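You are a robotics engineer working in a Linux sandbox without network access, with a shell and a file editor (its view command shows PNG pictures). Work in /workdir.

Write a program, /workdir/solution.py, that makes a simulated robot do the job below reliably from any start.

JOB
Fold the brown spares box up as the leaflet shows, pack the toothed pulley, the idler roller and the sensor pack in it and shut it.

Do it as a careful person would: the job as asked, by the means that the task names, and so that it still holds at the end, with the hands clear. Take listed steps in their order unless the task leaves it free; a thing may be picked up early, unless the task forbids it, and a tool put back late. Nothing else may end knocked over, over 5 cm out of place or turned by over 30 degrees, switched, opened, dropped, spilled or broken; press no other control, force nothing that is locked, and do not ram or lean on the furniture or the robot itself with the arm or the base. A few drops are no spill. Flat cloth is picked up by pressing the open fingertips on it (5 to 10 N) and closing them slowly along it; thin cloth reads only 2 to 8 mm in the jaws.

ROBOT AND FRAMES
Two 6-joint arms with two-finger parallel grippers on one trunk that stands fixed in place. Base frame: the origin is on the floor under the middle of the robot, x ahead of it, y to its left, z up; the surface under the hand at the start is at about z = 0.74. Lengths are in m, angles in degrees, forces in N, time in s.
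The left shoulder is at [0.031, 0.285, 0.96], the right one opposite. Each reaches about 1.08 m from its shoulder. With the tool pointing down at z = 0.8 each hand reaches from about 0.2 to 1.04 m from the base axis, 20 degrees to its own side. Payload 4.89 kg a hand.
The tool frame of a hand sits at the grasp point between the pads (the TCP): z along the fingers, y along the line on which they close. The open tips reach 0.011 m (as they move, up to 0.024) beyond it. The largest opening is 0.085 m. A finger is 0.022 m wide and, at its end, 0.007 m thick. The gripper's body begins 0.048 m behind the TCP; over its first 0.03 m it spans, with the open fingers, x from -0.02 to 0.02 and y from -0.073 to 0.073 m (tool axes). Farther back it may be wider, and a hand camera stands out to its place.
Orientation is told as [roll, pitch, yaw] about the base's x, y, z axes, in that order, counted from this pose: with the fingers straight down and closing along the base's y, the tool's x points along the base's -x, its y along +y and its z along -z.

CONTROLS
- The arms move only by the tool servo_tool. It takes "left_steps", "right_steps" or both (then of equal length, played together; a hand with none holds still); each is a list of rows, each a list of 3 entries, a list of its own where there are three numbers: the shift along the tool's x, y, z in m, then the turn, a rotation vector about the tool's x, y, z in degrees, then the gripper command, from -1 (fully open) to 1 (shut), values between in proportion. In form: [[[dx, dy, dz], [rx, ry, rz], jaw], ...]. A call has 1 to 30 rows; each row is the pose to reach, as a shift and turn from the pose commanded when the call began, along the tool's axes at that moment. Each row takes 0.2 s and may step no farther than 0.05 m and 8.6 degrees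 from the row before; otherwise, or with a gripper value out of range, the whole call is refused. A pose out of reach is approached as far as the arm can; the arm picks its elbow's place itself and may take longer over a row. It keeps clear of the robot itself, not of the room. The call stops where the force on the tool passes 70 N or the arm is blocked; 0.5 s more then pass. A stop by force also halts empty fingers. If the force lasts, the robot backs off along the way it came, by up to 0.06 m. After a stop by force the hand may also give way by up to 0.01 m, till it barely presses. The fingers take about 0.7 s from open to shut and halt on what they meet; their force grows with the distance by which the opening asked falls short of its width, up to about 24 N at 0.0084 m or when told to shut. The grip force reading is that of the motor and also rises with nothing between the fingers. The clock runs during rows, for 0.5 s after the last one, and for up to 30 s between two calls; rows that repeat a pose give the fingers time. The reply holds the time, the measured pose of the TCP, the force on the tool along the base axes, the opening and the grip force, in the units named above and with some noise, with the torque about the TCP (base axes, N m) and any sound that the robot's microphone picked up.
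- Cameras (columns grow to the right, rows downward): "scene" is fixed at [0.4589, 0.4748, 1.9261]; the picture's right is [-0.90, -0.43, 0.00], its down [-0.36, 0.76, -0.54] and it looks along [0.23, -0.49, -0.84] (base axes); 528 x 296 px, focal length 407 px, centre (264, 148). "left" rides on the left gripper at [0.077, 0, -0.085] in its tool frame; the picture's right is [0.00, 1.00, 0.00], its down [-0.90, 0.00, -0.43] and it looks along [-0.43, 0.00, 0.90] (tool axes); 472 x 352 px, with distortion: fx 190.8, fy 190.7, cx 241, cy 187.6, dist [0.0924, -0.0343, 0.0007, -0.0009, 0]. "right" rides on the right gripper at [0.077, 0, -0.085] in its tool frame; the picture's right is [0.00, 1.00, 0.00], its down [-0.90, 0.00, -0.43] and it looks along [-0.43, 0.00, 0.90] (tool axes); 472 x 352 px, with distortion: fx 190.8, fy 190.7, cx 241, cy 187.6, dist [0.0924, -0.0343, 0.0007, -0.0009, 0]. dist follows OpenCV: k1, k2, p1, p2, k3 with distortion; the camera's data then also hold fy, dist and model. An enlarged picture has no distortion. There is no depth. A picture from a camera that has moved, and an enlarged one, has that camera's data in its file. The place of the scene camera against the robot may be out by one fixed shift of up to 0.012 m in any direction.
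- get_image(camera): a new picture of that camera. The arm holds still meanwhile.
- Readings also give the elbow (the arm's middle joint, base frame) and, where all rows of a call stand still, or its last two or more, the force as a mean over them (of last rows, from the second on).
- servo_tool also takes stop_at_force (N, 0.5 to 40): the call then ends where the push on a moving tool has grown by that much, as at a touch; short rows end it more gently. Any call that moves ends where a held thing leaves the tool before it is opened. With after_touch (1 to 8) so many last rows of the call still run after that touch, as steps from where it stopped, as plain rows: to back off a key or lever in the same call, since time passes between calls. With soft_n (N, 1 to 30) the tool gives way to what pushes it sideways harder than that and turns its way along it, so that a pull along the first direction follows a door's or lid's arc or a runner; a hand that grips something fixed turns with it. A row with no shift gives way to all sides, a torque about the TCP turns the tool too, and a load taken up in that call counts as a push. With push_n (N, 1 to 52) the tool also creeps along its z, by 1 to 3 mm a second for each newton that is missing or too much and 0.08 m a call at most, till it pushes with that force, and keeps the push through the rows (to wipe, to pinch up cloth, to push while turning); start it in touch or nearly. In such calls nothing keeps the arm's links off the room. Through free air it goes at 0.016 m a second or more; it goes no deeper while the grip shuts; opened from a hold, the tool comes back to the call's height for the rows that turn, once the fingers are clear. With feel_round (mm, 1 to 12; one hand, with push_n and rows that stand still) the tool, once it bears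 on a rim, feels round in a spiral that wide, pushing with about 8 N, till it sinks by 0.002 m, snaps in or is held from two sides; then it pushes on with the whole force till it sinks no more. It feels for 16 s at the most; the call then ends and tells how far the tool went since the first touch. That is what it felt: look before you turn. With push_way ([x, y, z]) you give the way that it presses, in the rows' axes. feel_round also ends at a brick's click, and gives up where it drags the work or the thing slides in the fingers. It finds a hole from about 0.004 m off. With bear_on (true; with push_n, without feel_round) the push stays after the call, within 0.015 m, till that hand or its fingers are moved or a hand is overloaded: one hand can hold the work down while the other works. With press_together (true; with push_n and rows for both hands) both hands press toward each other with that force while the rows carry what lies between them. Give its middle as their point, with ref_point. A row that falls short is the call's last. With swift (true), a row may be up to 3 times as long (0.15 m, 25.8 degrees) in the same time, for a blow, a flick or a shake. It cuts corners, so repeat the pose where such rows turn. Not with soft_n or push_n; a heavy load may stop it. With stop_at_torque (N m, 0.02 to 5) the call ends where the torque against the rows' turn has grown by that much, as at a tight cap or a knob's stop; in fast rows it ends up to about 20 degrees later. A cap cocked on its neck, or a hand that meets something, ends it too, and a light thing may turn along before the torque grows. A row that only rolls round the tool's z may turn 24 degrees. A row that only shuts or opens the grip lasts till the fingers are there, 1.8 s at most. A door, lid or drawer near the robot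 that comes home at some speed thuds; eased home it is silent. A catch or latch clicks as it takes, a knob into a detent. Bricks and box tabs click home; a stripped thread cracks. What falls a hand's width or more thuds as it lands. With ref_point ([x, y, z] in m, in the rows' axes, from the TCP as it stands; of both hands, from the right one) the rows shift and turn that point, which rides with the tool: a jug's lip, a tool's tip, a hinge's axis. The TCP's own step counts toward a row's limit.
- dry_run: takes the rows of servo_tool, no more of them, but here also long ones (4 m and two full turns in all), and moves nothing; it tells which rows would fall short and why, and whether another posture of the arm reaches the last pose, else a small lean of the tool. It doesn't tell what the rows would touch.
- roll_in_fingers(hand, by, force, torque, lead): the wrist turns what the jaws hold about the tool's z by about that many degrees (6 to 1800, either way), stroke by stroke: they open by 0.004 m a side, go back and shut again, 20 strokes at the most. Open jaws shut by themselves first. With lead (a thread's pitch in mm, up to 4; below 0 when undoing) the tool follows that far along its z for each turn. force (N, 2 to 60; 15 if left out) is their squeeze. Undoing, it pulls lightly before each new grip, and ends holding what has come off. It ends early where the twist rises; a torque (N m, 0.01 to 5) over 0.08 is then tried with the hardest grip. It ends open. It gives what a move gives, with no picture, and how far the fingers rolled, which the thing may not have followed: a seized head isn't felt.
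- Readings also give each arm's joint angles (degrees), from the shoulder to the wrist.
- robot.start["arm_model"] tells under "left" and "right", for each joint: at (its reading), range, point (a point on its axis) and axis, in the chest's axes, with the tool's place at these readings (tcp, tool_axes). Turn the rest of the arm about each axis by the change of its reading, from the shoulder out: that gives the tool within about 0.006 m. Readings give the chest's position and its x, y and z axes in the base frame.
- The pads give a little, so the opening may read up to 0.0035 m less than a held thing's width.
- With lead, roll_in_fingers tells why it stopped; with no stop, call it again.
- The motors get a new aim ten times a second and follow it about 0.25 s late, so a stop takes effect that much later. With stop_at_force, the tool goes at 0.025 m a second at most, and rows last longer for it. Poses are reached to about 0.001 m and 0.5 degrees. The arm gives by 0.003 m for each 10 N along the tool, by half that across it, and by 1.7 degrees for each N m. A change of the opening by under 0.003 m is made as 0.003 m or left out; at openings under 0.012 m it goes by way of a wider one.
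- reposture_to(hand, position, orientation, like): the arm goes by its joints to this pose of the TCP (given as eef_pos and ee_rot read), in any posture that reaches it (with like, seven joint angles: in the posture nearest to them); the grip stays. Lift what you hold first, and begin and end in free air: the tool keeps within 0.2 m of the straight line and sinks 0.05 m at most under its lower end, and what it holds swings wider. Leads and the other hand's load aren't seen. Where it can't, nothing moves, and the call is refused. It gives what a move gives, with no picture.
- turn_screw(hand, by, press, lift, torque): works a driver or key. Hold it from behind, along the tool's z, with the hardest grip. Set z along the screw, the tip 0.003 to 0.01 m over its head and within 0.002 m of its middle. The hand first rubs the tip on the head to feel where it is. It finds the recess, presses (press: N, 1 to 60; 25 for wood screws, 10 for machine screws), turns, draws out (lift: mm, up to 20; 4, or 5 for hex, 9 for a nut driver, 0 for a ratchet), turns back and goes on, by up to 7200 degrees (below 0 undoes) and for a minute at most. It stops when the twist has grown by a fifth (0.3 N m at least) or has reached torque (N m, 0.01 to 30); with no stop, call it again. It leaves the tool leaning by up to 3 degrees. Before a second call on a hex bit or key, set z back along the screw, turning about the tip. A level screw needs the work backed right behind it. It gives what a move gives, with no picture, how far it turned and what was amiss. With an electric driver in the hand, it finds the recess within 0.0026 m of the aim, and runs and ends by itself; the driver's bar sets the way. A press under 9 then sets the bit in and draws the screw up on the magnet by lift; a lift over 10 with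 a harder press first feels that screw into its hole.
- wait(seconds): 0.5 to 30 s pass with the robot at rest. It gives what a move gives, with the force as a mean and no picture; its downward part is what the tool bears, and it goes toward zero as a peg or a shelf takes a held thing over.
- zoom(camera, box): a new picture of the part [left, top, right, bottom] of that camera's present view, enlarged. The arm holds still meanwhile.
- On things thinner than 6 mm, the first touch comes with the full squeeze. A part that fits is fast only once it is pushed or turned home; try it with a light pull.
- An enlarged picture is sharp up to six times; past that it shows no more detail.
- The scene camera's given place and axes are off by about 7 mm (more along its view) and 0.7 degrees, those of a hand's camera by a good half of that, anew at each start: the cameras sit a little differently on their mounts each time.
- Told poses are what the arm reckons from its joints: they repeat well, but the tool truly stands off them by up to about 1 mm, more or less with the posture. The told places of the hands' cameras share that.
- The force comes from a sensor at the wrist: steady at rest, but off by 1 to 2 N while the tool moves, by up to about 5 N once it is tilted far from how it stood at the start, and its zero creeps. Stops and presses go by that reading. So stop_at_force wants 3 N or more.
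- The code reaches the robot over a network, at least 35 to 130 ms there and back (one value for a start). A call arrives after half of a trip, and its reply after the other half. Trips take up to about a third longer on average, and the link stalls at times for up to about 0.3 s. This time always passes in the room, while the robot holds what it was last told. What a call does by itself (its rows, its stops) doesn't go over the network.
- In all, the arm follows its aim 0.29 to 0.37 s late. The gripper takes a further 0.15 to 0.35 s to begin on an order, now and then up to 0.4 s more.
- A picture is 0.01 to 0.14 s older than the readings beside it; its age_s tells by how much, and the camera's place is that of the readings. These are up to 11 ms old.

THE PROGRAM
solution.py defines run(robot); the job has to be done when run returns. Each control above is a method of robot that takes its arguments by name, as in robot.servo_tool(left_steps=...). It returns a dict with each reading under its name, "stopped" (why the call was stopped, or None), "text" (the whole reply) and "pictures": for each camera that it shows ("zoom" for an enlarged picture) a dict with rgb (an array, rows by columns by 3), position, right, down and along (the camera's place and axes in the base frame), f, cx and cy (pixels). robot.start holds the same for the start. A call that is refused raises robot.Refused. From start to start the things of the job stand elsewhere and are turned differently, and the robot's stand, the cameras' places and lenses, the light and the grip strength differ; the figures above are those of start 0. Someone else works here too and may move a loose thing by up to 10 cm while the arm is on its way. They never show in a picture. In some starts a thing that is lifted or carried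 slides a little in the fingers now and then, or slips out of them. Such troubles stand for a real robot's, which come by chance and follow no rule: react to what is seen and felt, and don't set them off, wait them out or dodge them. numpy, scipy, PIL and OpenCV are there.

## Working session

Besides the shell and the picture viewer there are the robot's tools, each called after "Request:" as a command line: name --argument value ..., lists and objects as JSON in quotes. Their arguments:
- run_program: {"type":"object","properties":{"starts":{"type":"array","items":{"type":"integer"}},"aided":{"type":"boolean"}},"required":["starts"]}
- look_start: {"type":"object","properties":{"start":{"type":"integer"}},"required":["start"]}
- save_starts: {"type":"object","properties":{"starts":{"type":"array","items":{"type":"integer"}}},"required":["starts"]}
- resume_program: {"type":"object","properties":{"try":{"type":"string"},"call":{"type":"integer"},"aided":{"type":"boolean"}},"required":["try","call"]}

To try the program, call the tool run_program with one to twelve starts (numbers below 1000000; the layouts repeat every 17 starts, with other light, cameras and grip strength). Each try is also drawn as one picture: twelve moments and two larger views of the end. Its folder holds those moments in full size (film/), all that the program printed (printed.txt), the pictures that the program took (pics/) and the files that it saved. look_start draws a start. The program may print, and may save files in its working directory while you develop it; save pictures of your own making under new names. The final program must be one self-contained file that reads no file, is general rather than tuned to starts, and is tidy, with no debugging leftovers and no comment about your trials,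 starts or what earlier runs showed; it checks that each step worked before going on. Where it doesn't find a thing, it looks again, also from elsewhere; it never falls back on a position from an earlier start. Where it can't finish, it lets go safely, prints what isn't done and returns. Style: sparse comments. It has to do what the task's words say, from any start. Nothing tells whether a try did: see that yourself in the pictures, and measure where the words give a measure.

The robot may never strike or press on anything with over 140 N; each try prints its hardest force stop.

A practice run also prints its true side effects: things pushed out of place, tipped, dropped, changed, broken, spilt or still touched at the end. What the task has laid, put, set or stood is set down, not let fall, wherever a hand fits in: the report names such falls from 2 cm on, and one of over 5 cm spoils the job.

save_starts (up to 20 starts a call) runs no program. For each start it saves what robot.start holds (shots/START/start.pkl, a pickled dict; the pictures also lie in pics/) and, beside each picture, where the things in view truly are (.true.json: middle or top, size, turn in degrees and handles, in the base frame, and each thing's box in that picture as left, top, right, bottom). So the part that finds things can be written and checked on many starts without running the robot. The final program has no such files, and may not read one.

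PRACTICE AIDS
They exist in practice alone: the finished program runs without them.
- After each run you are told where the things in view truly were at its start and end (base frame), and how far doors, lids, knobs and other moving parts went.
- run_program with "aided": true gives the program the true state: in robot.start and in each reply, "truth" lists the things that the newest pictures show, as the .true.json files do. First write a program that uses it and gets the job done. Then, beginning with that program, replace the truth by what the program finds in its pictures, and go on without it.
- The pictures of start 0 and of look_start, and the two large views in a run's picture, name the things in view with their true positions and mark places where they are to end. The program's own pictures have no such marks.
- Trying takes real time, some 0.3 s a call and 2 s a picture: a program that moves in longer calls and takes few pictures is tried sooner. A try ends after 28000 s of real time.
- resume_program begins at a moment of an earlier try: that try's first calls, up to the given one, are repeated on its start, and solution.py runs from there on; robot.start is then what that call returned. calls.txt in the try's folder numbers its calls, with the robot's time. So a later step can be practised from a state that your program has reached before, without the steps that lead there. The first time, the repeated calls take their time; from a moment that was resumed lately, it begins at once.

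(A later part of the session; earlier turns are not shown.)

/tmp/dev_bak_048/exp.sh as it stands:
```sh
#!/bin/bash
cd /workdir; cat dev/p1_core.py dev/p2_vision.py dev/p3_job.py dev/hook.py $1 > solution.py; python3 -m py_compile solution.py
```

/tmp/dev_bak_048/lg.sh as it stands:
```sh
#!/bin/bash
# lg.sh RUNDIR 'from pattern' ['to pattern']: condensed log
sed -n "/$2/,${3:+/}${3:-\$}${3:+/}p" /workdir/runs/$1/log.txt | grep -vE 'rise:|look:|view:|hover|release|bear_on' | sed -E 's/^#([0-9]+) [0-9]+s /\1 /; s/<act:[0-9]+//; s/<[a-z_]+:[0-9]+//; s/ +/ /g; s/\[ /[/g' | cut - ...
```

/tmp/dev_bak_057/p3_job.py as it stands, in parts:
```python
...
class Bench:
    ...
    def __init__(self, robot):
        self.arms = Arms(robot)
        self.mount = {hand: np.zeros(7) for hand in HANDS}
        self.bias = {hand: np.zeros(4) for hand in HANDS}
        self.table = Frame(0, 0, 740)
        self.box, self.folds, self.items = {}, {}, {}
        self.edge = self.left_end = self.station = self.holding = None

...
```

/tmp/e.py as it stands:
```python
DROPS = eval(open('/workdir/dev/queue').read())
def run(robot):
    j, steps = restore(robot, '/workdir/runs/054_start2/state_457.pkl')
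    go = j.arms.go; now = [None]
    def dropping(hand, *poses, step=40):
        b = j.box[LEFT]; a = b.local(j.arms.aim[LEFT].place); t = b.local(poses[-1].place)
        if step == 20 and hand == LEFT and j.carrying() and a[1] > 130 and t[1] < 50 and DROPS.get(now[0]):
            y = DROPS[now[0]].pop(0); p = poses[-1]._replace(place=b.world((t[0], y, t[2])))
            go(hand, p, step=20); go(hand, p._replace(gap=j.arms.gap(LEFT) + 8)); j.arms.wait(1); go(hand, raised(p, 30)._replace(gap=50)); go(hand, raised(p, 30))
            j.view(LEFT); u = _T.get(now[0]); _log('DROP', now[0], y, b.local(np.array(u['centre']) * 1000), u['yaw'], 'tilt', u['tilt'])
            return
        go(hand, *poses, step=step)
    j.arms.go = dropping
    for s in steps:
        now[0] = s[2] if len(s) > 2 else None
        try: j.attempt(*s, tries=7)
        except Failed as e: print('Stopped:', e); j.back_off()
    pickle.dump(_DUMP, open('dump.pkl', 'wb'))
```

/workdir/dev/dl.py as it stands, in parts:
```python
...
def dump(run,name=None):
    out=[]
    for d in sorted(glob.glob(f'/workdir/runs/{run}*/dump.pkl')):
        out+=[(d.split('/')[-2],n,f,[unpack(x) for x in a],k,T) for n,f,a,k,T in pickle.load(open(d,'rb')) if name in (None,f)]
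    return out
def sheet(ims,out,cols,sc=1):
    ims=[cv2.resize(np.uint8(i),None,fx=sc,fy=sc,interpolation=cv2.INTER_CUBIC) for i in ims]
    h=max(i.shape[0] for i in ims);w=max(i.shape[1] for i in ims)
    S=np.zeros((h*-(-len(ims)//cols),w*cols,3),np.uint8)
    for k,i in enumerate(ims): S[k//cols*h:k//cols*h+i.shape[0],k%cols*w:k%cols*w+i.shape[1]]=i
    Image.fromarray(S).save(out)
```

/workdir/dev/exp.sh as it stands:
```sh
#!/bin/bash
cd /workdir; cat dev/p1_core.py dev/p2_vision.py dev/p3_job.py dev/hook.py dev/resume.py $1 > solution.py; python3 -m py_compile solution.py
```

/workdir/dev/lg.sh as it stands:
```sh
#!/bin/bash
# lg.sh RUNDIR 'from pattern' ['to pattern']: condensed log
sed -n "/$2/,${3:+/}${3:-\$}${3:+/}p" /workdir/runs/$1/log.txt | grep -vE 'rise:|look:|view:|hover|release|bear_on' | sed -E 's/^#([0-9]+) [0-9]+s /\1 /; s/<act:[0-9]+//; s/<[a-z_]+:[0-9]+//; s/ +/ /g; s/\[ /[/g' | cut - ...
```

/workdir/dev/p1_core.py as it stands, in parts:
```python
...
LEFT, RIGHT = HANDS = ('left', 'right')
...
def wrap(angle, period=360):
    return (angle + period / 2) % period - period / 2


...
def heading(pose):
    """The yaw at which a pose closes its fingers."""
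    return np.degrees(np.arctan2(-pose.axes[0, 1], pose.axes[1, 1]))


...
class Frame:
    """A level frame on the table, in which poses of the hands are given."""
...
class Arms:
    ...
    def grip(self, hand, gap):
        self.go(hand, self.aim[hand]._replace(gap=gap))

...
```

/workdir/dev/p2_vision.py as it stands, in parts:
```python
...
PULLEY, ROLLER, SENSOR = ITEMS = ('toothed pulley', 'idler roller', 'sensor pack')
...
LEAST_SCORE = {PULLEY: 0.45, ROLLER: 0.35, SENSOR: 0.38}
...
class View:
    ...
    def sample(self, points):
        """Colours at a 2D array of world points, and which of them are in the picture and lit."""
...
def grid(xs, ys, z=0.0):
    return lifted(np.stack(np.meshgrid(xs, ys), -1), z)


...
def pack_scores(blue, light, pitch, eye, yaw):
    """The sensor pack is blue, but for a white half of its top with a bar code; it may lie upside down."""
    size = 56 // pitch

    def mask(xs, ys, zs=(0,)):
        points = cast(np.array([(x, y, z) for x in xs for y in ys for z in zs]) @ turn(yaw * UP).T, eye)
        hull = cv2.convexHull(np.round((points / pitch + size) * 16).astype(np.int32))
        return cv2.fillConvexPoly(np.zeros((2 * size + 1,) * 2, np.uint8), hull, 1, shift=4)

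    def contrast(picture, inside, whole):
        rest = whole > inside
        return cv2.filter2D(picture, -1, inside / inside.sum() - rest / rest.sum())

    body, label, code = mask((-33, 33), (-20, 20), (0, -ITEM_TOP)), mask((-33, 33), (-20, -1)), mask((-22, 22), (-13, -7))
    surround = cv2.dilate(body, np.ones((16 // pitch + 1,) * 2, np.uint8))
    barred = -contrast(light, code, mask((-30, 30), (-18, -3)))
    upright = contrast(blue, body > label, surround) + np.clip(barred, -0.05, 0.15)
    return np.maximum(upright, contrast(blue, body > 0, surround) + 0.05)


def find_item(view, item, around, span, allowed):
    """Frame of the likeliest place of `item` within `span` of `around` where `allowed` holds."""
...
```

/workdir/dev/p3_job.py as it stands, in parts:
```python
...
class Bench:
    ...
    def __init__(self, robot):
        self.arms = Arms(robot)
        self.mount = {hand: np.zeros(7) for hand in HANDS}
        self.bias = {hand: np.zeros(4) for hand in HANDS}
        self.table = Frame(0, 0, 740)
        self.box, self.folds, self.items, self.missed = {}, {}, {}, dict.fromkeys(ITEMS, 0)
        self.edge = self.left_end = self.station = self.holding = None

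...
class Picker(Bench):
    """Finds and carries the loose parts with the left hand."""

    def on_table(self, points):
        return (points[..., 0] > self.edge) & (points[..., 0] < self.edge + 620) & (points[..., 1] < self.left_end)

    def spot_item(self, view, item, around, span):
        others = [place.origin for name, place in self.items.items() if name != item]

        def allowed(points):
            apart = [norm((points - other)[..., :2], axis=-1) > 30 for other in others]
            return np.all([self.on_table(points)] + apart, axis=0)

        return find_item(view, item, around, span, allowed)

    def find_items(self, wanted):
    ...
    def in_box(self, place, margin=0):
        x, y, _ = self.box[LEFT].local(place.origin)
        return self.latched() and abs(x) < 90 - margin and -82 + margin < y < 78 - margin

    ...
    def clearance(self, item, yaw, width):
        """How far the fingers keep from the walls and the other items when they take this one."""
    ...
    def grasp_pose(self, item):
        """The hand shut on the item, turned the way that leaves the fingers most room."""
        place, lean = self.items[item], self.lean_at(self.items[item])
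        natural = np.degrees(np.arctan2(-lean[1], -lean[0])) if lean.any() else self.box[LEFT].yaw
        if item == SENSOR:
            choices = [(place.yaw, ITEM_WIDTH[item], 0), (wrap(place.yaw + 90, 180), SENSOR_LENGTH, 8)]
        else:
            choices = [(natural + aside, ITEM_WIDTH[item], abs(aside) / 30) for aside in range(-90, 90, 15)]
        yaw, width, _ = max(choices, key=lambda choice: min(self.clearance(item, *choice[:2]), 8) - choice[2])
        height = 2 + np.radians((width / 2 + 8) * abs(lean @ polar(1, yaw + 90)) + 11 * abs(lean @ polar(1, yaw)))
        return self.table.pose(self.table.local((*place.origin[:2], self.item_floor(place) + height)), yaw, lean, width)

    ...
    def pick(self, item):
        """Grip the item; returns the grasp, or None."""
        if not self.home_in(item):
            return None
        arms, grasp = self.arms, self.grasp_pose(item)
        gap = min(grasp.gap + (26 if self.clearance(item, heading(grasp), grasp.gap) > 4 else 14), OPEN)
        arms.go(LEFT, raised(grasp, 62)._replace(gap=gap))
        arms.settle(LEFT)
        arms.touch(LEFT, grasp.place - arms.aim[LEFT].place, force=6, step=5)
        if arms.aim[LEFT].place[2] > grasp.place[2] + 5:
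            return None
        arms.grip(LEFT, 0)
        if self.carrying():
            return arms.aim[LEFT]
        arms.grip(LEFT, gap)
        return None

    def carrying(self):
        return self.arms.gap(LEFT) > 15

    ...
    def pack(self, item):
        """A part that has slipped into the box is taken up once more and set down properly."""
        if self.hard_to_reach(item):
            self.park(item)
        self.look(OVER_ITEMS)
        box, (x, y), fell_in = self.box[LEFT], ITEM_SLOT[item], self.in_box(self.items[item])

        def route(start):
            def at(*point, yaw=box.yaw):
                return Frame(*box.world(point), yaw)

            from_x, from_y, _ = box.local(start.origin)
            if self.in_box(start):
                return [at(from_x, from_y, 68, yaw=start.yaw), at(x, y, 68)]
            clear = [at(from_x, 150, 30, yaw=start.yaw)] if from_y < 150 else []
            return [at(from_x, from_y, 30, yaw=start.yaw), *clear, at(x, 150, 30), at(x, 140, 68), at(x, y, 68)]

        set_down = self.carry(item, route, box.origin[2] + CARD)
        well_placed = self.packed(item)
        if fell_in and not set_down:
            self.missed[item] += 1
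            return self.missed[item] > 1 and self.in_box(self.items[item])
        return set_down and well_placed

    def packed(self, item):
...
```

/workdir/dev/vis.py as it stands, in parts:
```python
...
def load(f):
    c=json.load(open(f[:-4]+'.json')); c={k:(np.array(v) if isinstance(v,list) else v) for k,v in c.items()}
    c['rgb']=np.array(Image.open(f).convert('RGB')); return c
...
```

View /workdir/runs/058_start30/film.png

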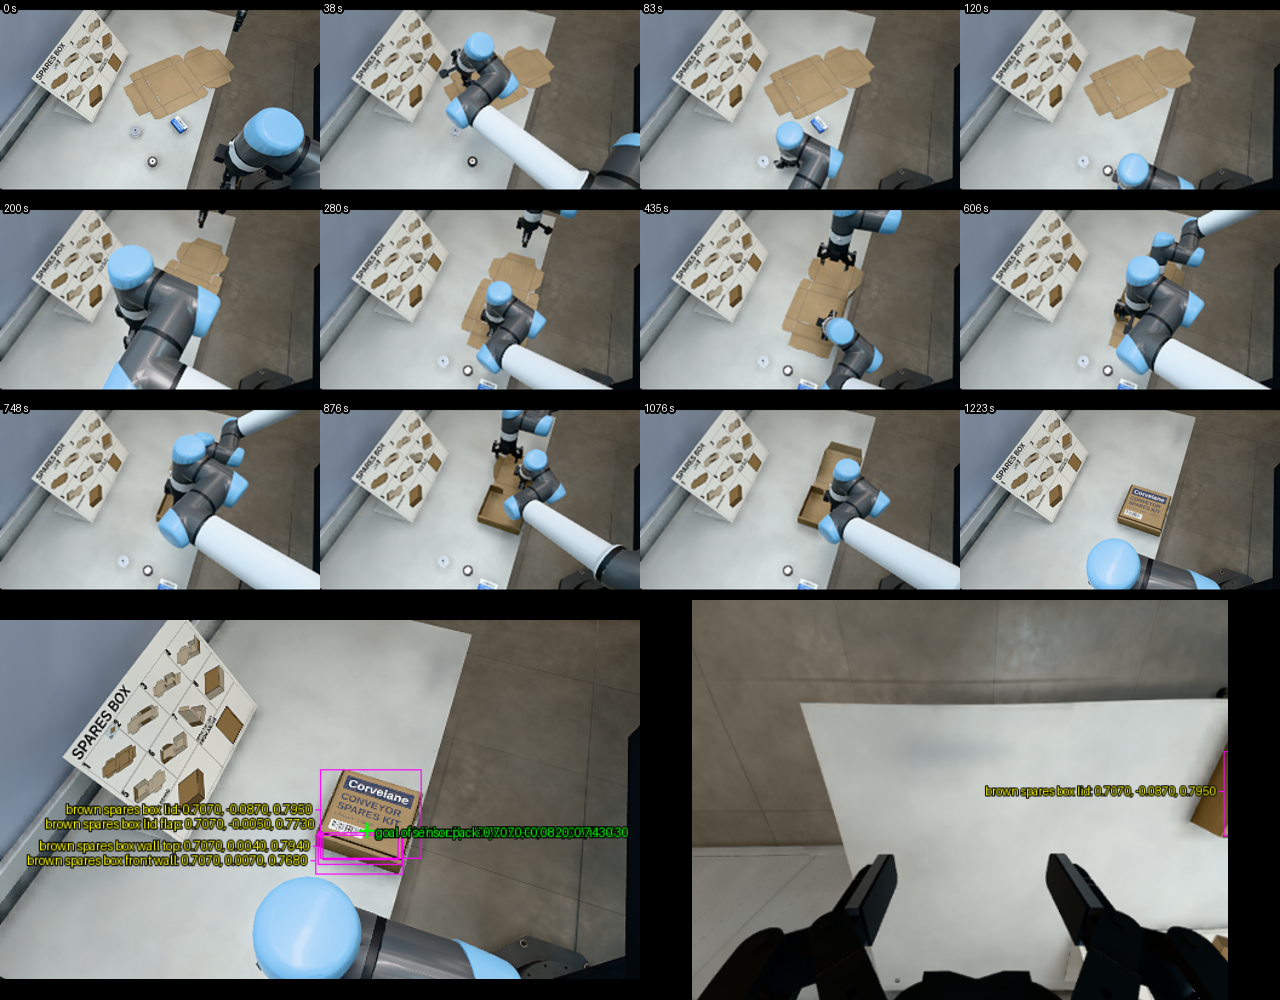

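```bash
cd /workdir; ls pics | head -20; dev/lg.sh 058_start20 '== pack the idler roller' '== pack the sensor' | cut -c1-150 | head -50
```

```text
all_scene.png
blank.png
leaf.png
m.png
== pack the idler roller
 fit_box [555.5 -147.5 739.8] 1.1 err[0.5 -0.5 0.1] NB=93/89 FB=95/90 NW=98/97 FWg=96/95 FL=54/54 BW=21/25 LID=6/-1
507 home_in:910 L[292.6 204.9 155.4] F[-0.2 -1.2 -0.2] g85 
 find_item idler roller span 130 [854. 52.] 0 true [0.855, 0.053, 0.75] 4.0 tilt 0
510 home_in:915 L[302.7 192.9 73.3] F[0.1 -0.8 0.5] g85 
 find_item idler roller span 30 NONE true [0.935, 0.035, 0.75] 5.0 tilt 0
514 home_in:910 L[292.4 203.8 153.6] F[-0.2 -0.6 0.2] g85 
 find_item idler roller span 130 [934. 36.] 0 true [0.935, 0.035, 0.75] 5.0 tilt 0
517 home_in:915 L[379.4 177.5 75.9] F[-0.5 -1. 0.7] g85 
 find_item idler roller span 30 [934. 36.] 0 true [0.935, 0.035, 0.75] 5.0 tilt 0
520 pick:933 L[381.5 176.6 71.1] F[-0.2 -0.8 0.3] g64 
522 pick:935 L[381.1 175.3 18.2] F[0.5 -0.7 0.3] g64 STOP stopped in row 13 (left hand): the force on the tool changed 
 fit_box [555.6 -147.5 739.8] 1.1 err[0.6 -0.5 0.1] NB=94/89 FB=96/90 NW=98/97 FWg=96/95 FL=54/54 BW=20/25 LID=6/-1
 find_item idler roller span 90 NONE true [0.935, 0.035, 0.75] 5.0 tilt 0
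527 find_items:859 L[74.4 316.2 290.3] F[0.1 -0.9 0.2] g85 
 find_item idler roller span 300 [934. 36.] 0 true [0.935, 0.035, 0.75] 5.0 tilt 0
== pack the idler roller -> False #529 BW=25 FB=90 NB=89 FWg=95 FS=90 NW=97 NS=90 FL=54 FW=90 IW=85 NF=90 WT=94 FF=90
== pack the idler roller
530 home_in:910 L[367. 188.1 155.5] F[-0.3 -0.9 0.5] g85 
 find_item idler roller span 130 [936. 36.] 0 true [0.935, 0.035, 0.75] 5.0 tilt 0
533 home_in:915 L[382.6 176.7 75.9] F[-0.1 -0.7 0.9] g85 
 find_item idler roller span 30 [934. 36.] 0 true [0.935, 0.035, 0.75] 5.0 tilt 0
536 pick:933 L[380.9 176.2 71. ] F[-0.4 -0.6 0.7] g64 
538 pick:935 L[380.6 176.1 9.5] F[-0.6 -0.6 2.2] g64 
539 pick:938 L[381.9 175.7 2.8] F[-0. -1. 0.7] g38 
540 carry:960 L[382.2 175.5 32.4] F[-0. -0.8 -0.2] g38 
541 carry:960 L[189.5 286.6 33.3] F[0.4 -1.3 0. ] g38 
543 carry:964 L[189.8 286.9 20. ] F[0.5 -0.6 0.6] g38 
545 carry:970 L[190.3 286.8 2.9] F[0.3 -0.7 1.3] g38 STOP stopped in row 13 (left hand): the force on the tool changed 
546 carry:972 L[189.4 287.2 7.1] F[0.2 -0.5 1. ] g52 
547 carry:973 L[189.4 287.5 36.8] F[-0.2 -1. 0.6] g52 
 fit_box [555.7 -147.8 739.8] 1.1 err[0.6 -0.8 0.1] NB=94/89 FB=96/90 NW=98/97 FWg=96/95 FL=54/54 BW=20/25 LID=6/-1
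552 home_in:910 L[179.4 297.5 153.4] F[0.4 -1.3 0.5] g85 
 find_item idler roller span 130 [741. 143.] 0 true [0.741, 0.143, 0.75] 5.0 tilt 0
555 home_in:915 L[191.6 286.8 72.8] F[0.3 -0.3 0.3] g85 
 find_item idler roller span 30 [740. 142.] 0 true [0.741, 0.143, 0.75] 5.0 tilt 0
558 pick:933 L[190.5 285.9 68.2] F[0.4 -0.3 0.6] g64 
560 pick:935 L[189.8 286.4 6.9] F[-0.3 -0.4 0.7] g64 
561 pick:938 L[189.8 286.3 0.4] F[-0.3 -0.5 0.7] g38 
562 carry:960 L[189.7 286.2 30.1] F[-0.5 -0.7 -0.2] g38 
563 carry:960 L[44.1 149.8 29.9] F[-0. -0.7 -0.2] g38 
564 carry:960 L[43.4 140.3 67.7] F[0.2 -1. -0.6] g38 
565 carry:960 L[43.9 10.1 67.7] F[0.2 -0. 0.2] g38 
567 carry:964 L[44.4 9.6 19.2] F[-0.1 -0.4 0.6] g38 
569 carry:970 L[43.6 10.1 3.3] F[0.6 -0.5 0.9] g38 STOP stopped in row 13 (left hand): the force on the tool changed 
570 carry:972 L[43.6 10.1 7.7] F[0.2 -0.4 0.6] g53 
571 carry:973 L[43.8 10.1 37.7] F[0.4 -0.6 0. ] g53 
 fit_box [555.9 -147.8 739.8] 1.2 err[0.9 -0.8 0.2] NB=93/89 FB=96/90 NW=98/97 FWg=97/95 FL=54/54 BW=20/25 LID=8/-1
 find_item idler roller span 90 [601.9 -137.8] 0 true [0.601, -0.136, 0.753] 5.0 tilt 0
== pack the idler roller -> True #575 BW=25 FB=90 NB=89 FWg=95 FS=90 NW=97 NS=90 FL=54 FW=90 IW=85 NF=90 WT=94 FF=90
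```

```bash
cd /workdir/runs/058_start20; ls pics | sed -n '95,125p' | tr '\n' ' '; ls film; sed -n '518,524p' calls.txt | cut -c1-200; python3 - <<'E'
import json,glob
t=json.load(open(glob.glob('/workdir/shots/3/pics/*scene.true.json')[0]))
for u in (t if isinstance(t,list) else t.get('things',[])):
    if 'leaflet' in u['name']: print(u)
E
```

```text
374_right.json 374_right.png 386_right.json 386_right.png 402_right.json 402_right.png 411_right.json 411_right.png 417_right.json 417_right.png 428_right.json 428_right.png 444_right.json 444_right.png 453_right.json 453_right.png 460_right.json 460_right.png 471_right.json 471_right.png 486_right.json 486_right.png 496_right.json 496_right.png 502_right.json 502_right.png 512_right.json 512_right.png 524_right.json 524_right.png 531_left.json 00_0s.png
01_38s.png
02_83s.png
03_120s.png
04_171s.png
05_266s.png
06_375s.png
07_588s.png
08_690s.png
09_809s.png
10_997s.png
11_1139s.png
518 944.4 s wait
519 944.5 s get_image
520 946.3 s servo_tool
521 947.4 s wait
522 950.7 s servo_tool
523 952.1 s servo_tool
524 954.9 s servo_tool
{'name': 'leaflet', 'centre': [0.955, -0.231, 0.873], 'size': [0.42, 0.193, 0.265], 'yaw': -95.0, 'tilt': 0, 'foot_top_z': [0.74, 1.005], 'box': [139, 0, 282, 139]}
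```

```bash
cd /workdir/runs/058_start20; ls pics | grep png | awk -F_ '$1>690 && $1<760' | tr '\n' ' '; grep -n get_image calls.txt | awk -F: '{print NR": "$2}' | grep -E ' (519|535) '; ls pics | grep png | sort -n | awk '{print NR": "$0}' | sed -n '78,100p' | tr '\n' ' '
```

```text
692_right.png 69: 519 944.5 s get_image
73: 535 966.8 s get_image
78: 612_left.png 79: 615_left.png 80: 633_left.png 81: 636_left.png 82: 639_left.png 83: 642_left.png 84: 661_left.png 85: 664_left.png 86: 670_right.png 87: 692_right.png 
```

```bash
cd /workdir/runs/058_start20; ls pics | grep png | sort -n | sed -n '66,73p' | tr '\n' ' '; python3 - <<'E'
from PIL import Image
import glob
f=sorted(glob.glob('pics/*.png'),key=lambda p:int(p.split('/')[1].split('_')[0]))
a=[Image.open(f[i]).convert('RGB') for i in (67,68)]+[Image.open('film/00_0s.png').convert('RGB')]
W=sum(i.width for i in a);H=max(i.height for i in a)
m=Image.new('RGB',(W,H));x=0
for i in a: m.paste(i,(x,0));x+=i.width
m.save('/tmp/m.png');print(m.size)
E
```

```text
541_left.png 559_left.png 562_left.png 565_left.png 568_left.png 572_left.png 575_left.png 583_left.png (1584, 400)
```

View /tmp/m.png

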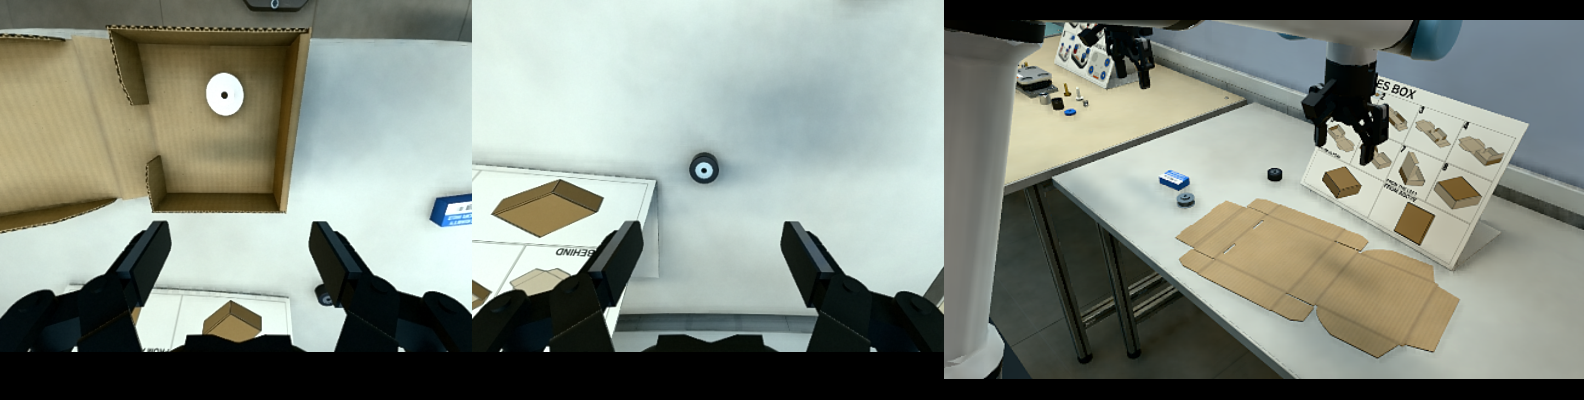

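```bash
cd /workdir/dev; python3 - <<'E'
def sub(path, old, new):
    s=open(path).read(); assert s.count(old)==1,(path,old,s.count(old)); open(path,'w').write(s.replace(old,new))
sub('p3_job.py','''        self.box, self.folds, self.items, self.missed = {}, {}, {}, dict.fromkeys(ITEMS, 0)
''','''        self.box, self.folds, self.items = {}, {}, {}
''')
sub('p3_job.py','''    """Finds and carries the loose parts with the left hand."""

''','''    """Finds and carries the loose parts with the left hand."""

    def __init__(self, robot):
        super().__init__(robot)
        self.hindered_yaws, self.stuck_in_box = [], set()

''')
sub('p3_job.py','''        yaw, width, _ = max(choices, key=lambda choice: min(self.clearance(item, *choice[:2]), 8) - choice[2])
''','''
        def merit(choice):
            yaw, width, cost = choice
            hindered = sum(abs(wrap(yaw - other, 180)) < 40 for other in self.hindered_yaws)
            return min(self.clearance(item, yaw, width), 8) - cost - 10 * hindered

        yaw, width, _ = max(choices, key=merit)
''')
sub('p3_job.py','''        if arms.aim[LEFT].place[2] > grasp.place[2] + 5:
            return None
        arms.grip(LEFT, 0)
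        if self.carrying():
            return arms.aim[LEFT]
''','''        if arms.aim[LEFT].place[2] > grasp.place[2] + 5:
            self.hindered_yaws.append(heading(grasp))
            return None
        arms.grip(LEFT, 0)
        if self.carrying():
            self.hindered_yaws.clear()
            return arms.aim[LEFT]
''')
sub('p3_job.py','''        if fell_in and not set_down:
            self.missed[item] += 1
            return self.missed[item] > 1 and self.in_box(self.items[item])
        return set_down and well_placed
''','''        if set_down or not fell_in:
            return set_down and well_placed
        if item in self.stuck_in_box:
            return self.in_box(self.items[item])
        self.stuck_in_box.add(item)
        return False
''')
sub('p3_job.py','''        """A part that has slipped into the box is taken up once more and set down properly."""''','''        """A part that has slipped into the box is set down anew; if it eludes the fingers twice, it stays."""''')
E
echo '{PULLEY:[74],ROLLER:[90,68],SENSOR:[96,84,72,15]}' > queue; ./exp.sh /tmp/e.py
```

```text
(no output)
```

Request:
resume_program --try "054_start2" --call 457 --aided true

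```text
start 2: the program ran to its end; ended at 1633 s after 589 calls; force stops 0; side effects: spares sensor was dropped, not set down; idler roller was let fall 4 cm into its place; sensor pack was let fall 5 cm into its place; picture: runs/059_start2/film.png
truly, at the start (base frame, m): brown spares box middle [0.596, -0.085, 0.741], turned 166.0 degrees; toothed pulley middle [0.705, 0.247, 0.75], turned 14.0 degrees; brown spares box inside top [0.595, -0.087, 0.743], turned 166.0 degrees; idler roller middle [0.585, 0.245, 0.75], turned 175.0 degrees; sensor pack middle [0.844, 0.145, 0.75], turned 96.0 degrees; brown spares box left back ear middle [0.683, -0.223, 0.741], turned to 0.0 degrees (shut 90.0, open 0.0); brown spares box inner wall middle [0.637, 0.082, 0.741], turned to -0.0 degrees (shut 90.0, open 0.0); brown spares box left lid wing middle [0.646, -0.329, 0.741], turned to 0.0 degrees (shut 90.0, open 0.0); brown spares box back wall middle [0.568, -0.195, 0.741], turned to -0.0 degrees (shut 90.0, open 0.0); brown spares box wall top middle [0.63, 0.054, 0.741], turned to -0.0 degrees (shut 90.0, open 0.0); brown spares box left side middle [0.711, -0.114, 0.741], turned to 0.0 degrees (shut 90.0, open 0.0); brown spares box lid middle [0.542, -0.3, 0.741], turned to 0.0 degrees (shut 90.0, open 0.0); brown spares box front wall middle [0.623, 0.025, 0.741], turned to -0.0 degrees (shut 90.0, open 0.0); brown spares box right front ear middle [0.508, 0.053, 0.741], turned to -0.0 degrees (shut 90.0, open 0.0); brown spares box lid flap middle [0.517, -0.4, 0.741], turned to 0.0 degrees (shut 90.0, open 0.0); brown spares box right back ear middle [0.454, -0.166, 0.741], turned to 0.0 degrees (shut 90.0, open 0.0)
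truly, at the end (base frame, m): sensor pack middle [0.552, 0.004, 0.75], turned 180.0 degrees; brown spares box wall top middle [0.559, -0.022, 0.794], turned to 91.3 degrees (shut 90.0, open 0.0); brown spares box lid flap middle [0.559, -0.032, 0.802], turned to 92.4 degrees (shut 90.0, open 0.0); brown spares box front wall middle [0.559, -0.018, 0.768], turned to 89.5 degrees (shut 90.0, open 0.0); brown spares box back wall middle [0.559, -0.193, 0.768], turned to 86.8 degrees (shut 90.0, open 0.0)
truly, parts that move: brown spares box left back ear turns from 90 (shut) to 0 (open) degrees: 0 at the start, 0 to 90.4 on the way, 89.4 at the end; brown spares box inner wall turns from 90 (shut) to 0 (open) degrees: -0 at the start, -0 to 87.9 on the way, 87.9 at the end; brown spares box left lid wing turns from 90 (shut) to 0 (open) degrees: 0 at the start, 0 to 96.2 on the way, 95.3 at the end; brown spares box back wall turns from 90 (shut) to 0 (open) degrees: -0 at the start, -0 to 90.5 on the way, 86.8 at the end; brown spares box wall top turns from 90 (shut) to 0 (open) degrees: -0 at the start, -0 to 92.8 on the way, 91.3 at the end; brown spares box left side turns from 90 (shut) to 0 (open) degrees: 0 at the start, 0 to 89.5 on the way, 89.4 at the end; brown spares box lid turns from 90 (shut) to 0 (open) degrees: 0 at the start, 0 to 82.8 on the way, 82.7 at the end; brown spares box front wall turns from 90 (shut) to 0 (open) degrees: -0 at the start, -0 to 90.5 on the way, 89.5 at the end
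Stopped: not found: idler roller
Stopped: could not pack the sensor pack
```

```bash
cd /workdir; grep -E 'DROP|==.*->|short|find_item|fold_by' runs/059_start2/log.txt | sed -E 's/ (FL|LID|NW|BW|NB|FB|FS|NS|FW|FWg|WT|IW|NF|FF)=[-0-9]+//g; s/find_item //; s/toothed |idler | pack//; s/ +/ /g' | cut -c1-110 | uniq | head -150
```

```text
 pulley span 130 [704. 248.] 0 true [0.705, 0.247, 0.75] 14.0 tilt 0
 pulley span 30 [704. 247.] 0 true [0.705, 0.247, 0.75] 14.0 tilt 0
DROP pulley 74 [-43.9 30.5 13. ] -13.0 tilt 180
 pulley span 90 [ 506.7 -112.5] 0 true [0.507, -0.112, 0.753] -13.0 tilt 180
== the toothed pulley -> False #484
 pulley span 130 [ 506.7 -112.5] 0 true [0.507, -0.112, 0.753] -13.0 tilt 180
 pulley span 30 [ 505.7 -112.5] 0 true [0.507, -0.112, 0.753] -13.0 tilt 180
 pulley span 90 [ 506.7 -112.5] 0 true [0.507, -0.112, 0.753] -13.0 tilt 180
== the toothed pulley -> False #500
 pulley span 130 [ 506.7 -112.5] 0 true [0.507, -0.112, 0.753] -13.0 tilt 180
 pulley span 30 [ 505.7 -112.5] 0 true [0.507, -0.112, 0.753] -13.0 tilt 180
 pulley span 90 [ 508.5 -132.3] 0 true [0.508, -0.133, 0.753] -58.0 tilt 180
== the toothed pulley -> True #525
 roller span 130 [584. 246.] 0 true [0.585, 0.245, 0.75] 175.0 tilt 0
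 roller span 30 [583. 246.] 0 true [0.585, 0.245, 0.75] 175.0 tilt 0
DROP roller 90 [ 48.2 206.8 10. ] -154.0 tilt 0
 roller span 90 NONE true [0.606, 0.058, 0.75] -154.0 tilt 0
#553 929s find_items:863<packed:1061 L[ 65.3 318.1 289.2] F[ 0.4 -0.5 -0.9] g85 
 roller span 300 [606. 60.] 0 true [0.606, 0.058, 0.75] -154.0 tilt 0
== the idler roller -> False #555
 roller span 130 [604. 58.] 0 true [0.606, 0.058, 0.75] -154.0 tilt 0
 roller span 30 [604. 58.] 0 true [0.606, 0.058, 0.75] -154.0 tilt 0
DROP roller 68 [49.1 67.6 21. ] 180.0 tilt 90
 roller span 90 NONE true [0.606, -0.081, 0.761] 180.0 tilt 90
#583 968s find_items:863<packed:1061 L[ 64.9 318.4 291.7] F[ 0.1 -0.8 -0.4] g85 
 roller span 300 NONE true [0.606, -0.081, 0.761] 180.0 tilt 90
#586 971s find_items:863<packed:1061 L[225. 320.8 290.4] F[-0.5 -0. -0.4] g85 
 roller span 300 NONE true [0.606, -0.081, 0.761] 180.0 tilt 90
#589 974s find_items:863<packed:1061 L[ 66.1 178.6 289.7] F[ 0.6 0.1 -0.4] g85 
 roller span 300 NONE true [0.606, -0.081, 0.761] 180.0 tilt 90
#592 979s find_items:863<packed:1061 L[223.6 449.7 289.5] F[-0.3 -0.1 -0.4] g85 
 roller span 300 NONE true [0.606, -0.081, 0.761] 180.0 tilt 90
#595 982s find_items:863<packed:1061 L[ 13.7 447.9 290.4] F[ 0.6 -0.3 -0.8] g85 
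 roller span 300 NONE true [0.606, -0.081, 0.761] 180.0 tilt 90
#598 986s find_items:863<packed:1061 L[145.4 270.8 289.9] F[-0.5 -0.5 -0.5] g85 
 roller span 300 NONE true [0.606, -0.081, 0.761] 180.0 tilt 90
== the idler roller -> EXC Failed('not found: idler roller')
 sensor span 130 [844. 146.] -83 true [0.844, 0.145, 0.75] 96.0 tilt 0
 sensor span 30 [845. 147.] -83 true [0.844, 0.145, 0.75] 96.0 tilt 0
DROP sensor 96 [ -5.7 129.4 10. ] -180.0 tilt 180
 sensor span 90 NONE true [0.552, -0.019, 0.75] -180.0 tilt 180
#632 1034s find_items:863<packed:1061 L[ 65. 318.4 290.2] F[ 0. -0.7 -0.6] g85 
 sensor span 300 [550. -40.] -3 true [0.552, -0.019, 0.75] -180.0 tilt 180
== the sensor pack -> False #634
 sensor span 130 [552. -18.] 2 true [0.552, -0.019, 0.75] -180.0 tilt 180
 sensor span 30 [552. -37.] 0 true [0.552, -0.019, 0.75] -180.0 tilt 180
 sensor span 130 [550. -19.] 0 true [0.552, -0.019, 0.75] -180.0 tilt 180
 sensor span 30 [552. -37.] 0 true [0.552, -0.019, 0.75] -180.0 tilt 180
 sensor span 130 [550. -19.] 0 true [0.552, -0.019, 0.75] -180.0 tilt 180
 sensor span 30 [552. -37.] 0 true [0.552, -0.019, 0.75] -180.0 tilt 180
 sensor span 130 [550. -19.] 0 true [0.552, -0.019, 0.75] -180.0 tilt 180
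 sensor span 30 [551. -37.] 0 true [0.552, -0.019, 0.75] -180.0 tilt 180
 sensor span 90 NONE true [0.552, -0.019, 0.75] -180.0 tilt 180
#670 1079s find_items:863<packed:1061 L[ 65.3 318.9 288.8] F[ 0. -0.9 -0.7] g85 
 sensor span 300 [552. -40.] -2 true [0.552, -0.019, 0.75] -180.0 tilt 180
== the sensor pack -> False #672
 sensor span 130 [552. -18.] 2 true [0.552, -0.019, 0.75] -180.0 tilt 180
 sensor span 30 [552. -37.] 0 true [0.552, -0.019, 0.75] -180.0 tilt 180
 sensor span 130 [550. -19.] 0 true [0.552, -0.019, 0.75] -180.0 tilt 180
 sensor span 30 [552. -37.] 0 true [0.552, -0.019, 0.75] -180.0 tilt 180
 sensor span 130 [550. -19.] 0 true [0.552, -0.019, 0.75] -180.0 tilt 180
 sensor span 30 [552. -37.] 0 true [0.552, -0.019, 0.75] -180.0 tilt 180
 sensor span 130 [550. -19.] 0 true [0.552, -0.019, 0.75] -180.0 tilt 180
 sensor span 30 [552. -37.] 0 true [0.552, -0.019, 0.75] -180.0 tilt 180
 sensor span 90 NONE true [0.552, -0.019, 0.75] -180.0 tilt 180
#708 1124s find_items:863<packed:1061 L[ 65.2 318.6 290. ] F[-0.1 -1.1 -0.5] g85 
 sensor span 300 [550. -40.] -3 true [0.552, -0.019, 0.75] -180.0 tilt 180
== the sensor pack -> False #710
 sensor span 130 [552. -18.] 2 true [0.552, -0.019, 0.75] -180.0 tilt 180
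 sensor span 30 [552. -37.] 0 true [0.552, -0.019, 0.75] -180.0 tilt 180
 sensor span 130 [550. -19.] 0 true [0.552, -0.019, 0.75] -180.0 tilt 180
 sensor span 30 [552. -37.] 0 true [0.552, -0.019, 0.75] -180.0 tilt 180
 sensor span 130 [550. -19.] 0 true [0.552, -0.019, 0.75] -180.0 tilt 180
 sensor span 30 [551. -37.] 0 true [0.552, -0.019, 0.75] -180.0 tilt 180
 sensor span 130 [551. -19.] 0 true [0.552, -0.019, 0.75] -180.0 tilt 180
 sensor span 30 [552. -37.] 0 true [0.552, -0.019, 0.75] -180.0 tilt 180
 sensor span 90 NONE true [0.552, -0.019, 0.75] -180.0 tilt 180
#746 1170s find_items:863<packed:1061 L[ 64.5 319.3 289.9] F[ 0.2 -0.7 -0.4] g85 
 sensor span 300 [550. -40.] -3 true [0.552, -0.019, 0.75] -180.0 tilt 180
== the sensor pack -> False #748
 sensor span 130 [552. -18.] 2 true [0.552, -0.019, 0.75] -180.0 tilt 180
 sensor span 30 [552. -37.] 0 true [0.552, -0.019, 0.75] -180.0 tilt 180
 sensor span 130 [550. -19.] 0 true [0.552, -0.019, 0.75] -180.0 tilt 180
 sensor span 30 [552. -37.] 0 true [0.552, -0.019, 0.75] -180.0 tilt 180
 sensor span 130 [550. -19.] 0 true [0.552, -0.019, 0.75] -180.0 tilt 180
 sensor span 30 [552. -37.] 0 true [0.552, -0.019, 0.75] -180.0 tilt 180
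 sensor span 130 [550. -19.] 0 true [0.552, -0.019, 0.75] -180.0 tilt 180
 sensor span 30 [552. -37.] 0 true [0.552, -0.019, 0.75] -180.0 tilt 180
 sensor span 90 NONE true [0.552, -0.019, 0.75] -180.0 tilt 180
#784 1215s find_items:863<packed:1061 L[ 63. 319.8 288.8] F[ 0.3 -1.1 -0.2] g85 
 sensor span 300 [554. -40.] 2 true [0.552, -0.019, 0.75] -180.0 tilt 180
== the sensor pack -> False #786
 sensor span 130 [550. -20.] 0 true [0.552, -0.019, 0.75] -180.0 tilt 180
 sensor span 30 [552. -37.] 0 true [0.552, -0.019, 0.75] -180.0 tilt 180
 sensor span 130 [550. -19.] 0 true [0.552, -0.019, 0.75] -180.0 tilt 180
 sensor span 30 [552. -37.] 0 true [0.552, -0.019, 0.75] -180.0 tilt 180
 sensor span 130 [550. -19.] 0 true [0.552, -0.019, 0.75] -180.0 tilt 180
 sensor span 30 [552. -37.] 0 true [0.552, -0.019, 0.75] -180.0 tilt 180
 sensor span 130 [550. -19.] 0 true [0.552, -0.019, 0.75] -180.0 tilt 180
 sensor span 30 [552. -37.] 0 true [0.552, -0.019, 0.75] -180.0 tilt 180
 sensor span 90 NONE true [0.552, -0.019, 0.75] -180.0 tilt 180
#821 1255s find_items:863<packed:1061 L[ 63.4 319.6 288.3] F[ 0.1 -1. -0.3] g85 
 sensor span 300 [552. -40.] 2 true [0.552, -0.019, 0.75] -180.0 tilt 180
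== the sensor pack -> False #823
 sensor span 130 [550. -20.] 0 true [0.552, -0.019, 0.75] -180.0 tilt 180
 sensor span 30 [552. -37.] 0 true [0.552, -0.019, 0.75] -180.0 tilt 180
 sensor span 130 [550. -19.] 0 true [0.552, -0.019, 0.75] -180.0 tilt 180
 sensor span 30 [552. -37.] 0 true [0.552, -0.019, 0.75] -180.0 tilt 180
 sensor span 130 [550. -19.] 0 true [0.552, -0.019, 0.75] -180.0 tilt 180
 sensor span 30 [551. -37.] 0 true [0.552, -0.019, 0.75] -180.0 tilt 180
 sensor span 130 [551. -19.] 1 true [0.552, -0.019, 0.75] -180.0 tilt 180
 sensor span 30 [552. -37.] 0 true [0.552, -0.019, 0.75] -180.0 tilt 180
 sensor span 90 NONE true [0.552, -0.019, 0.75] -180.0 tilt 180
#858 1296s find_items:863<packed:1061 L[ 64.2 318.8 289.7] F[ 0.4 -1.1 -0.2] g85 
 sensor span 300 [552. -40.] 2 true [0.552, -0.019, 0.75] -180.0 tilt 180
== the sensor pack -> False #860
 fold_by_outline lid 82 true 82.7
== shut the lid -> False #894
 fold_by_outline lid 83 true 82.7
== shut the lid -> False #923
 fold_by_outline lid 83 true 82.7
== shut the lid -> False #953
 fold_by_outline lid 86 true 82.7
== shut the lid -> False #983
 fold_by_outline lid 83 true 82.7
== shut the lid -> False #1014
 fold_by_outline lid 87 true 82.7
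== shut the lid -> True #1044
== take the hands away -> True #1046
```

```bash
cd /workdir/dev; cat dl.py; grep -h 'fold_by_outline lid' ../runs/058*/log.txt ../runs/054*/log.txt | awk '{print $3}' | sort | uniq -c | tr '\n' ';'
```

```text
exec(open('/workdir/dev/lib.py').read())
def unpack(x):
    if isinstance(x,tuple) and x and x[0]=='view': return View(x[1],x[2])
    if isinstance(x,tuple) and x and x[0]=='frame': return Frame(*x[1:])
    if isinstance(x,list): return [unpack(y) for y in x]
    return x
def dump(run,name=None):
    out=[]
    for d in sorted(glob.glob(f'/workdir/runs/{run}*/dump.pkl')):
        out+=[(d.split('/')[-2],n,f,[unpack(x) for x in a],k,T) for n,f,a,k,T in pickle.load(open(d,'rb')) if name in (None,f)]
    return out
def sheet(ims,out,cols,sc=1):
    ims=[cv2.resize(np.uint8(i),None,fx=sc,fy=sc,interpolation=cv2.INTER_CUBIC) for i in ims]
    h=max(i.shape[0] for i in ims);w=max(i.shape[1] for i in ims)
    S=np.zeros((h*-(-len(ims)//cols),w*cols,3),np.uint8)
    for k,i in enumerate(ims): S[k//cols*h:k//cols*h+i.shape[0],k%cols*w:k%cols*w+i.shape[1]]=i
    Image.fromarray(S).save(out)
     17 91;      1 92;      2 94;      3 95;
```

```bash
cd /workdir/dev; cat > /tmp/s1.py <<'E'
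exec(open('/workdir/dev/dl.py').read())
D=[d for d in dump('059','find_item') if d[3][1]==SENSOR]
ims=[]
for d in D[0:2]+D[3:6]+[x for x in dump('059','find_item') if x[3][1]==ROLLER and x[1]>570][:1]:
    v=d[3][0]; c=np.array(d[5][d[3][1]]['centre'])*1000
    o=np.arange(-70,70,.7); rgb,seen=v.sample(grid(o,o,20.5)+(c[0],c[1],740)); ims.append(rgb*seen[...,None])
sheet(ims,'/tmp/m.png',6)
E
python3 /tmp/s1.py
```

```text
(no output)
```

View /tmp/m.png

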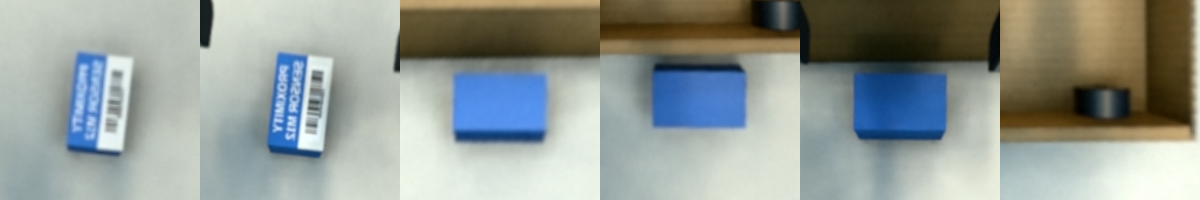

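```bash
cd /workdir/dev; python3 - <<'E'
def sub(path, old, new):
    s=open(path).read(); assert s.count(old)==1,(path,old,s.count(old)); open(path,'w').write(s.replace(old,new))
sub('p2_vision.py','''    barred = -contrast(light, code, mask((-30, 30), (-18, -3)))
''','''    barred = np.min([-contrast(light, code, mask((-30, 30), ys)) for ys in ((-18, -14), (-6, -3))], axis=0)
''')
E
cat > /tmp/s2.py <<'E'
exec(open('/workdir/dev/dl.py').read())
import sys
from multiprocessing import Pool
D=[d for r in ('058','059','054') for d in dump(r,'find_item') if d[3][1]==SENSOR]
def one(i):
    run,n,_,a,k,T=D[i]; v,item,ar,span,_=a; t=T[item]; c=np.array(t['centre'])*1000
    old=LEAST_SCORE[SENSOR]; f=find_item(v,item,ar,span,lambda p:np.ones(p.shape[:2],bool)&(p[...,0]>430)&(p[...,1]<480))
    sc=None
    if f:
        for th in (0.7,0.6,0.5,0.45,0.4):
            LEAST_SCORE[SENSOR]=th
            if find_item(v,item,Frame(*f.origin),6,lambda p:np.ones(p.shape[:2],bool)) : sc=th;break
        LEAST_SCORE[SENSOR]=old
    return run,n,span,t['tilt'],f and norm((f.origin-c)[:2]),f and wrap(f.yaw-t['yaw'],180),sc,norm((ar.origin-c)[:2])
with Pool(8) as p: R=p.map(one,range(len(D)))
import collections
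for key,g in sorted(collections.Counter((r[2],r[3]) for r in R).items()):
    x=[r for r in R if (r[2],r[3])==key]; e=[r[4] for r in x if r[4] is not None]
    print(key,g,'none',g-len(e),'err max %.1f'%max(e+[0]),'yaw max %.0f'%max([abs(r[5]) for r in x if r[4] is not None]+[0]),collections.Counter(r[6] for r in x if r[4] is not None))
for r in R:
    if (r[4] or 0)>7: print(r)
E
nproc; time python3 /tmp/s2.py
```

```text
2
(30, 0) 36 none 0 err max 3.6 yaw max 1 Counter({0.6: 34, 0.7: 2})
(30, 180) 24 none 0 err max 1.4 yaw max 1 Counter({None: 24})
(90, 0) 23 none 0 err max 4.0 yaw max 3 Counter({0.6: 13, 0.5: 8, 0.7: 1, 0.45: 1})
(90, 180) 7 none 7 err max 0.0 yaw max 0 Counter()
(130, 0) 36 none 0 err max 3.2 yaw max 3 Counter({0.6: 29, 0.7: 4, 0.5: 3})
(130, 180) 24 none 0 err max 2.2 yaw max 2 Counter({None: 24})
(300, 0) 98 none 1 err max 4.0 yaw max 6 Counter({0.5: 45, 0.6: 33, 0.45: 9, 0.4: 6, 0.7: 4})
(300, 180) 7 none 0 err max 2.2 yaw max 1 Counter({None: 7})
real	2m58.028s
user	5m35.292s
sys	0m2.468s
```

```bash
cd /workdir/dev; cat > /tmp/s3.py <<'E'
exec(open('/workdir/dev/dl.py').read())
class Spy(float):
    def __lt__(s,o): Spy.last=float(o); return float(s)<o
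    __array_priority__=100; __array_ufunc__=None
LEAST_SCORE[SENSOR]=Spy(0.38)
D=[d for d in dump('059','find_item') if d[3][1]==SENSOR][:14]
for run,n,_,a,k,T in D:
    v,item,ar,span,_=a; t=T[item]; c=np.array(t['centre'])*1000
    f=find_item(v,item,ar,span,lambda p:np.ones(p.shape[:2],bool)&(p[...,0]>430)&(p[...,1]<480))
    print(span,t['tilt'],f and round(norm((f.origin-c)[:2]),1),round(Spy.last,2),end='; ')
E
python3 /tmp/s3.py; grep -c 'sensor pack span 300 NONE' ../runs/05[48]*/log.txt | grep -v ':0'
```

```text
130 0 1.0 0.67; 30 0 2.2 0.65; 90 180 None 0.21; 300 180 2.2 0.66; 130 180 1.0 0.63; 30 180 0.0 0.68; 130 180 2.0 0.66; 30 180 1.4 0.68; 130 180 2.0 0.66; 30 180 1.0 0.67; 130 180 2.0 0.66; 30 180 1.4 0.68; 90 180 None 0.21; 300 180 1.0 0.65; 
```

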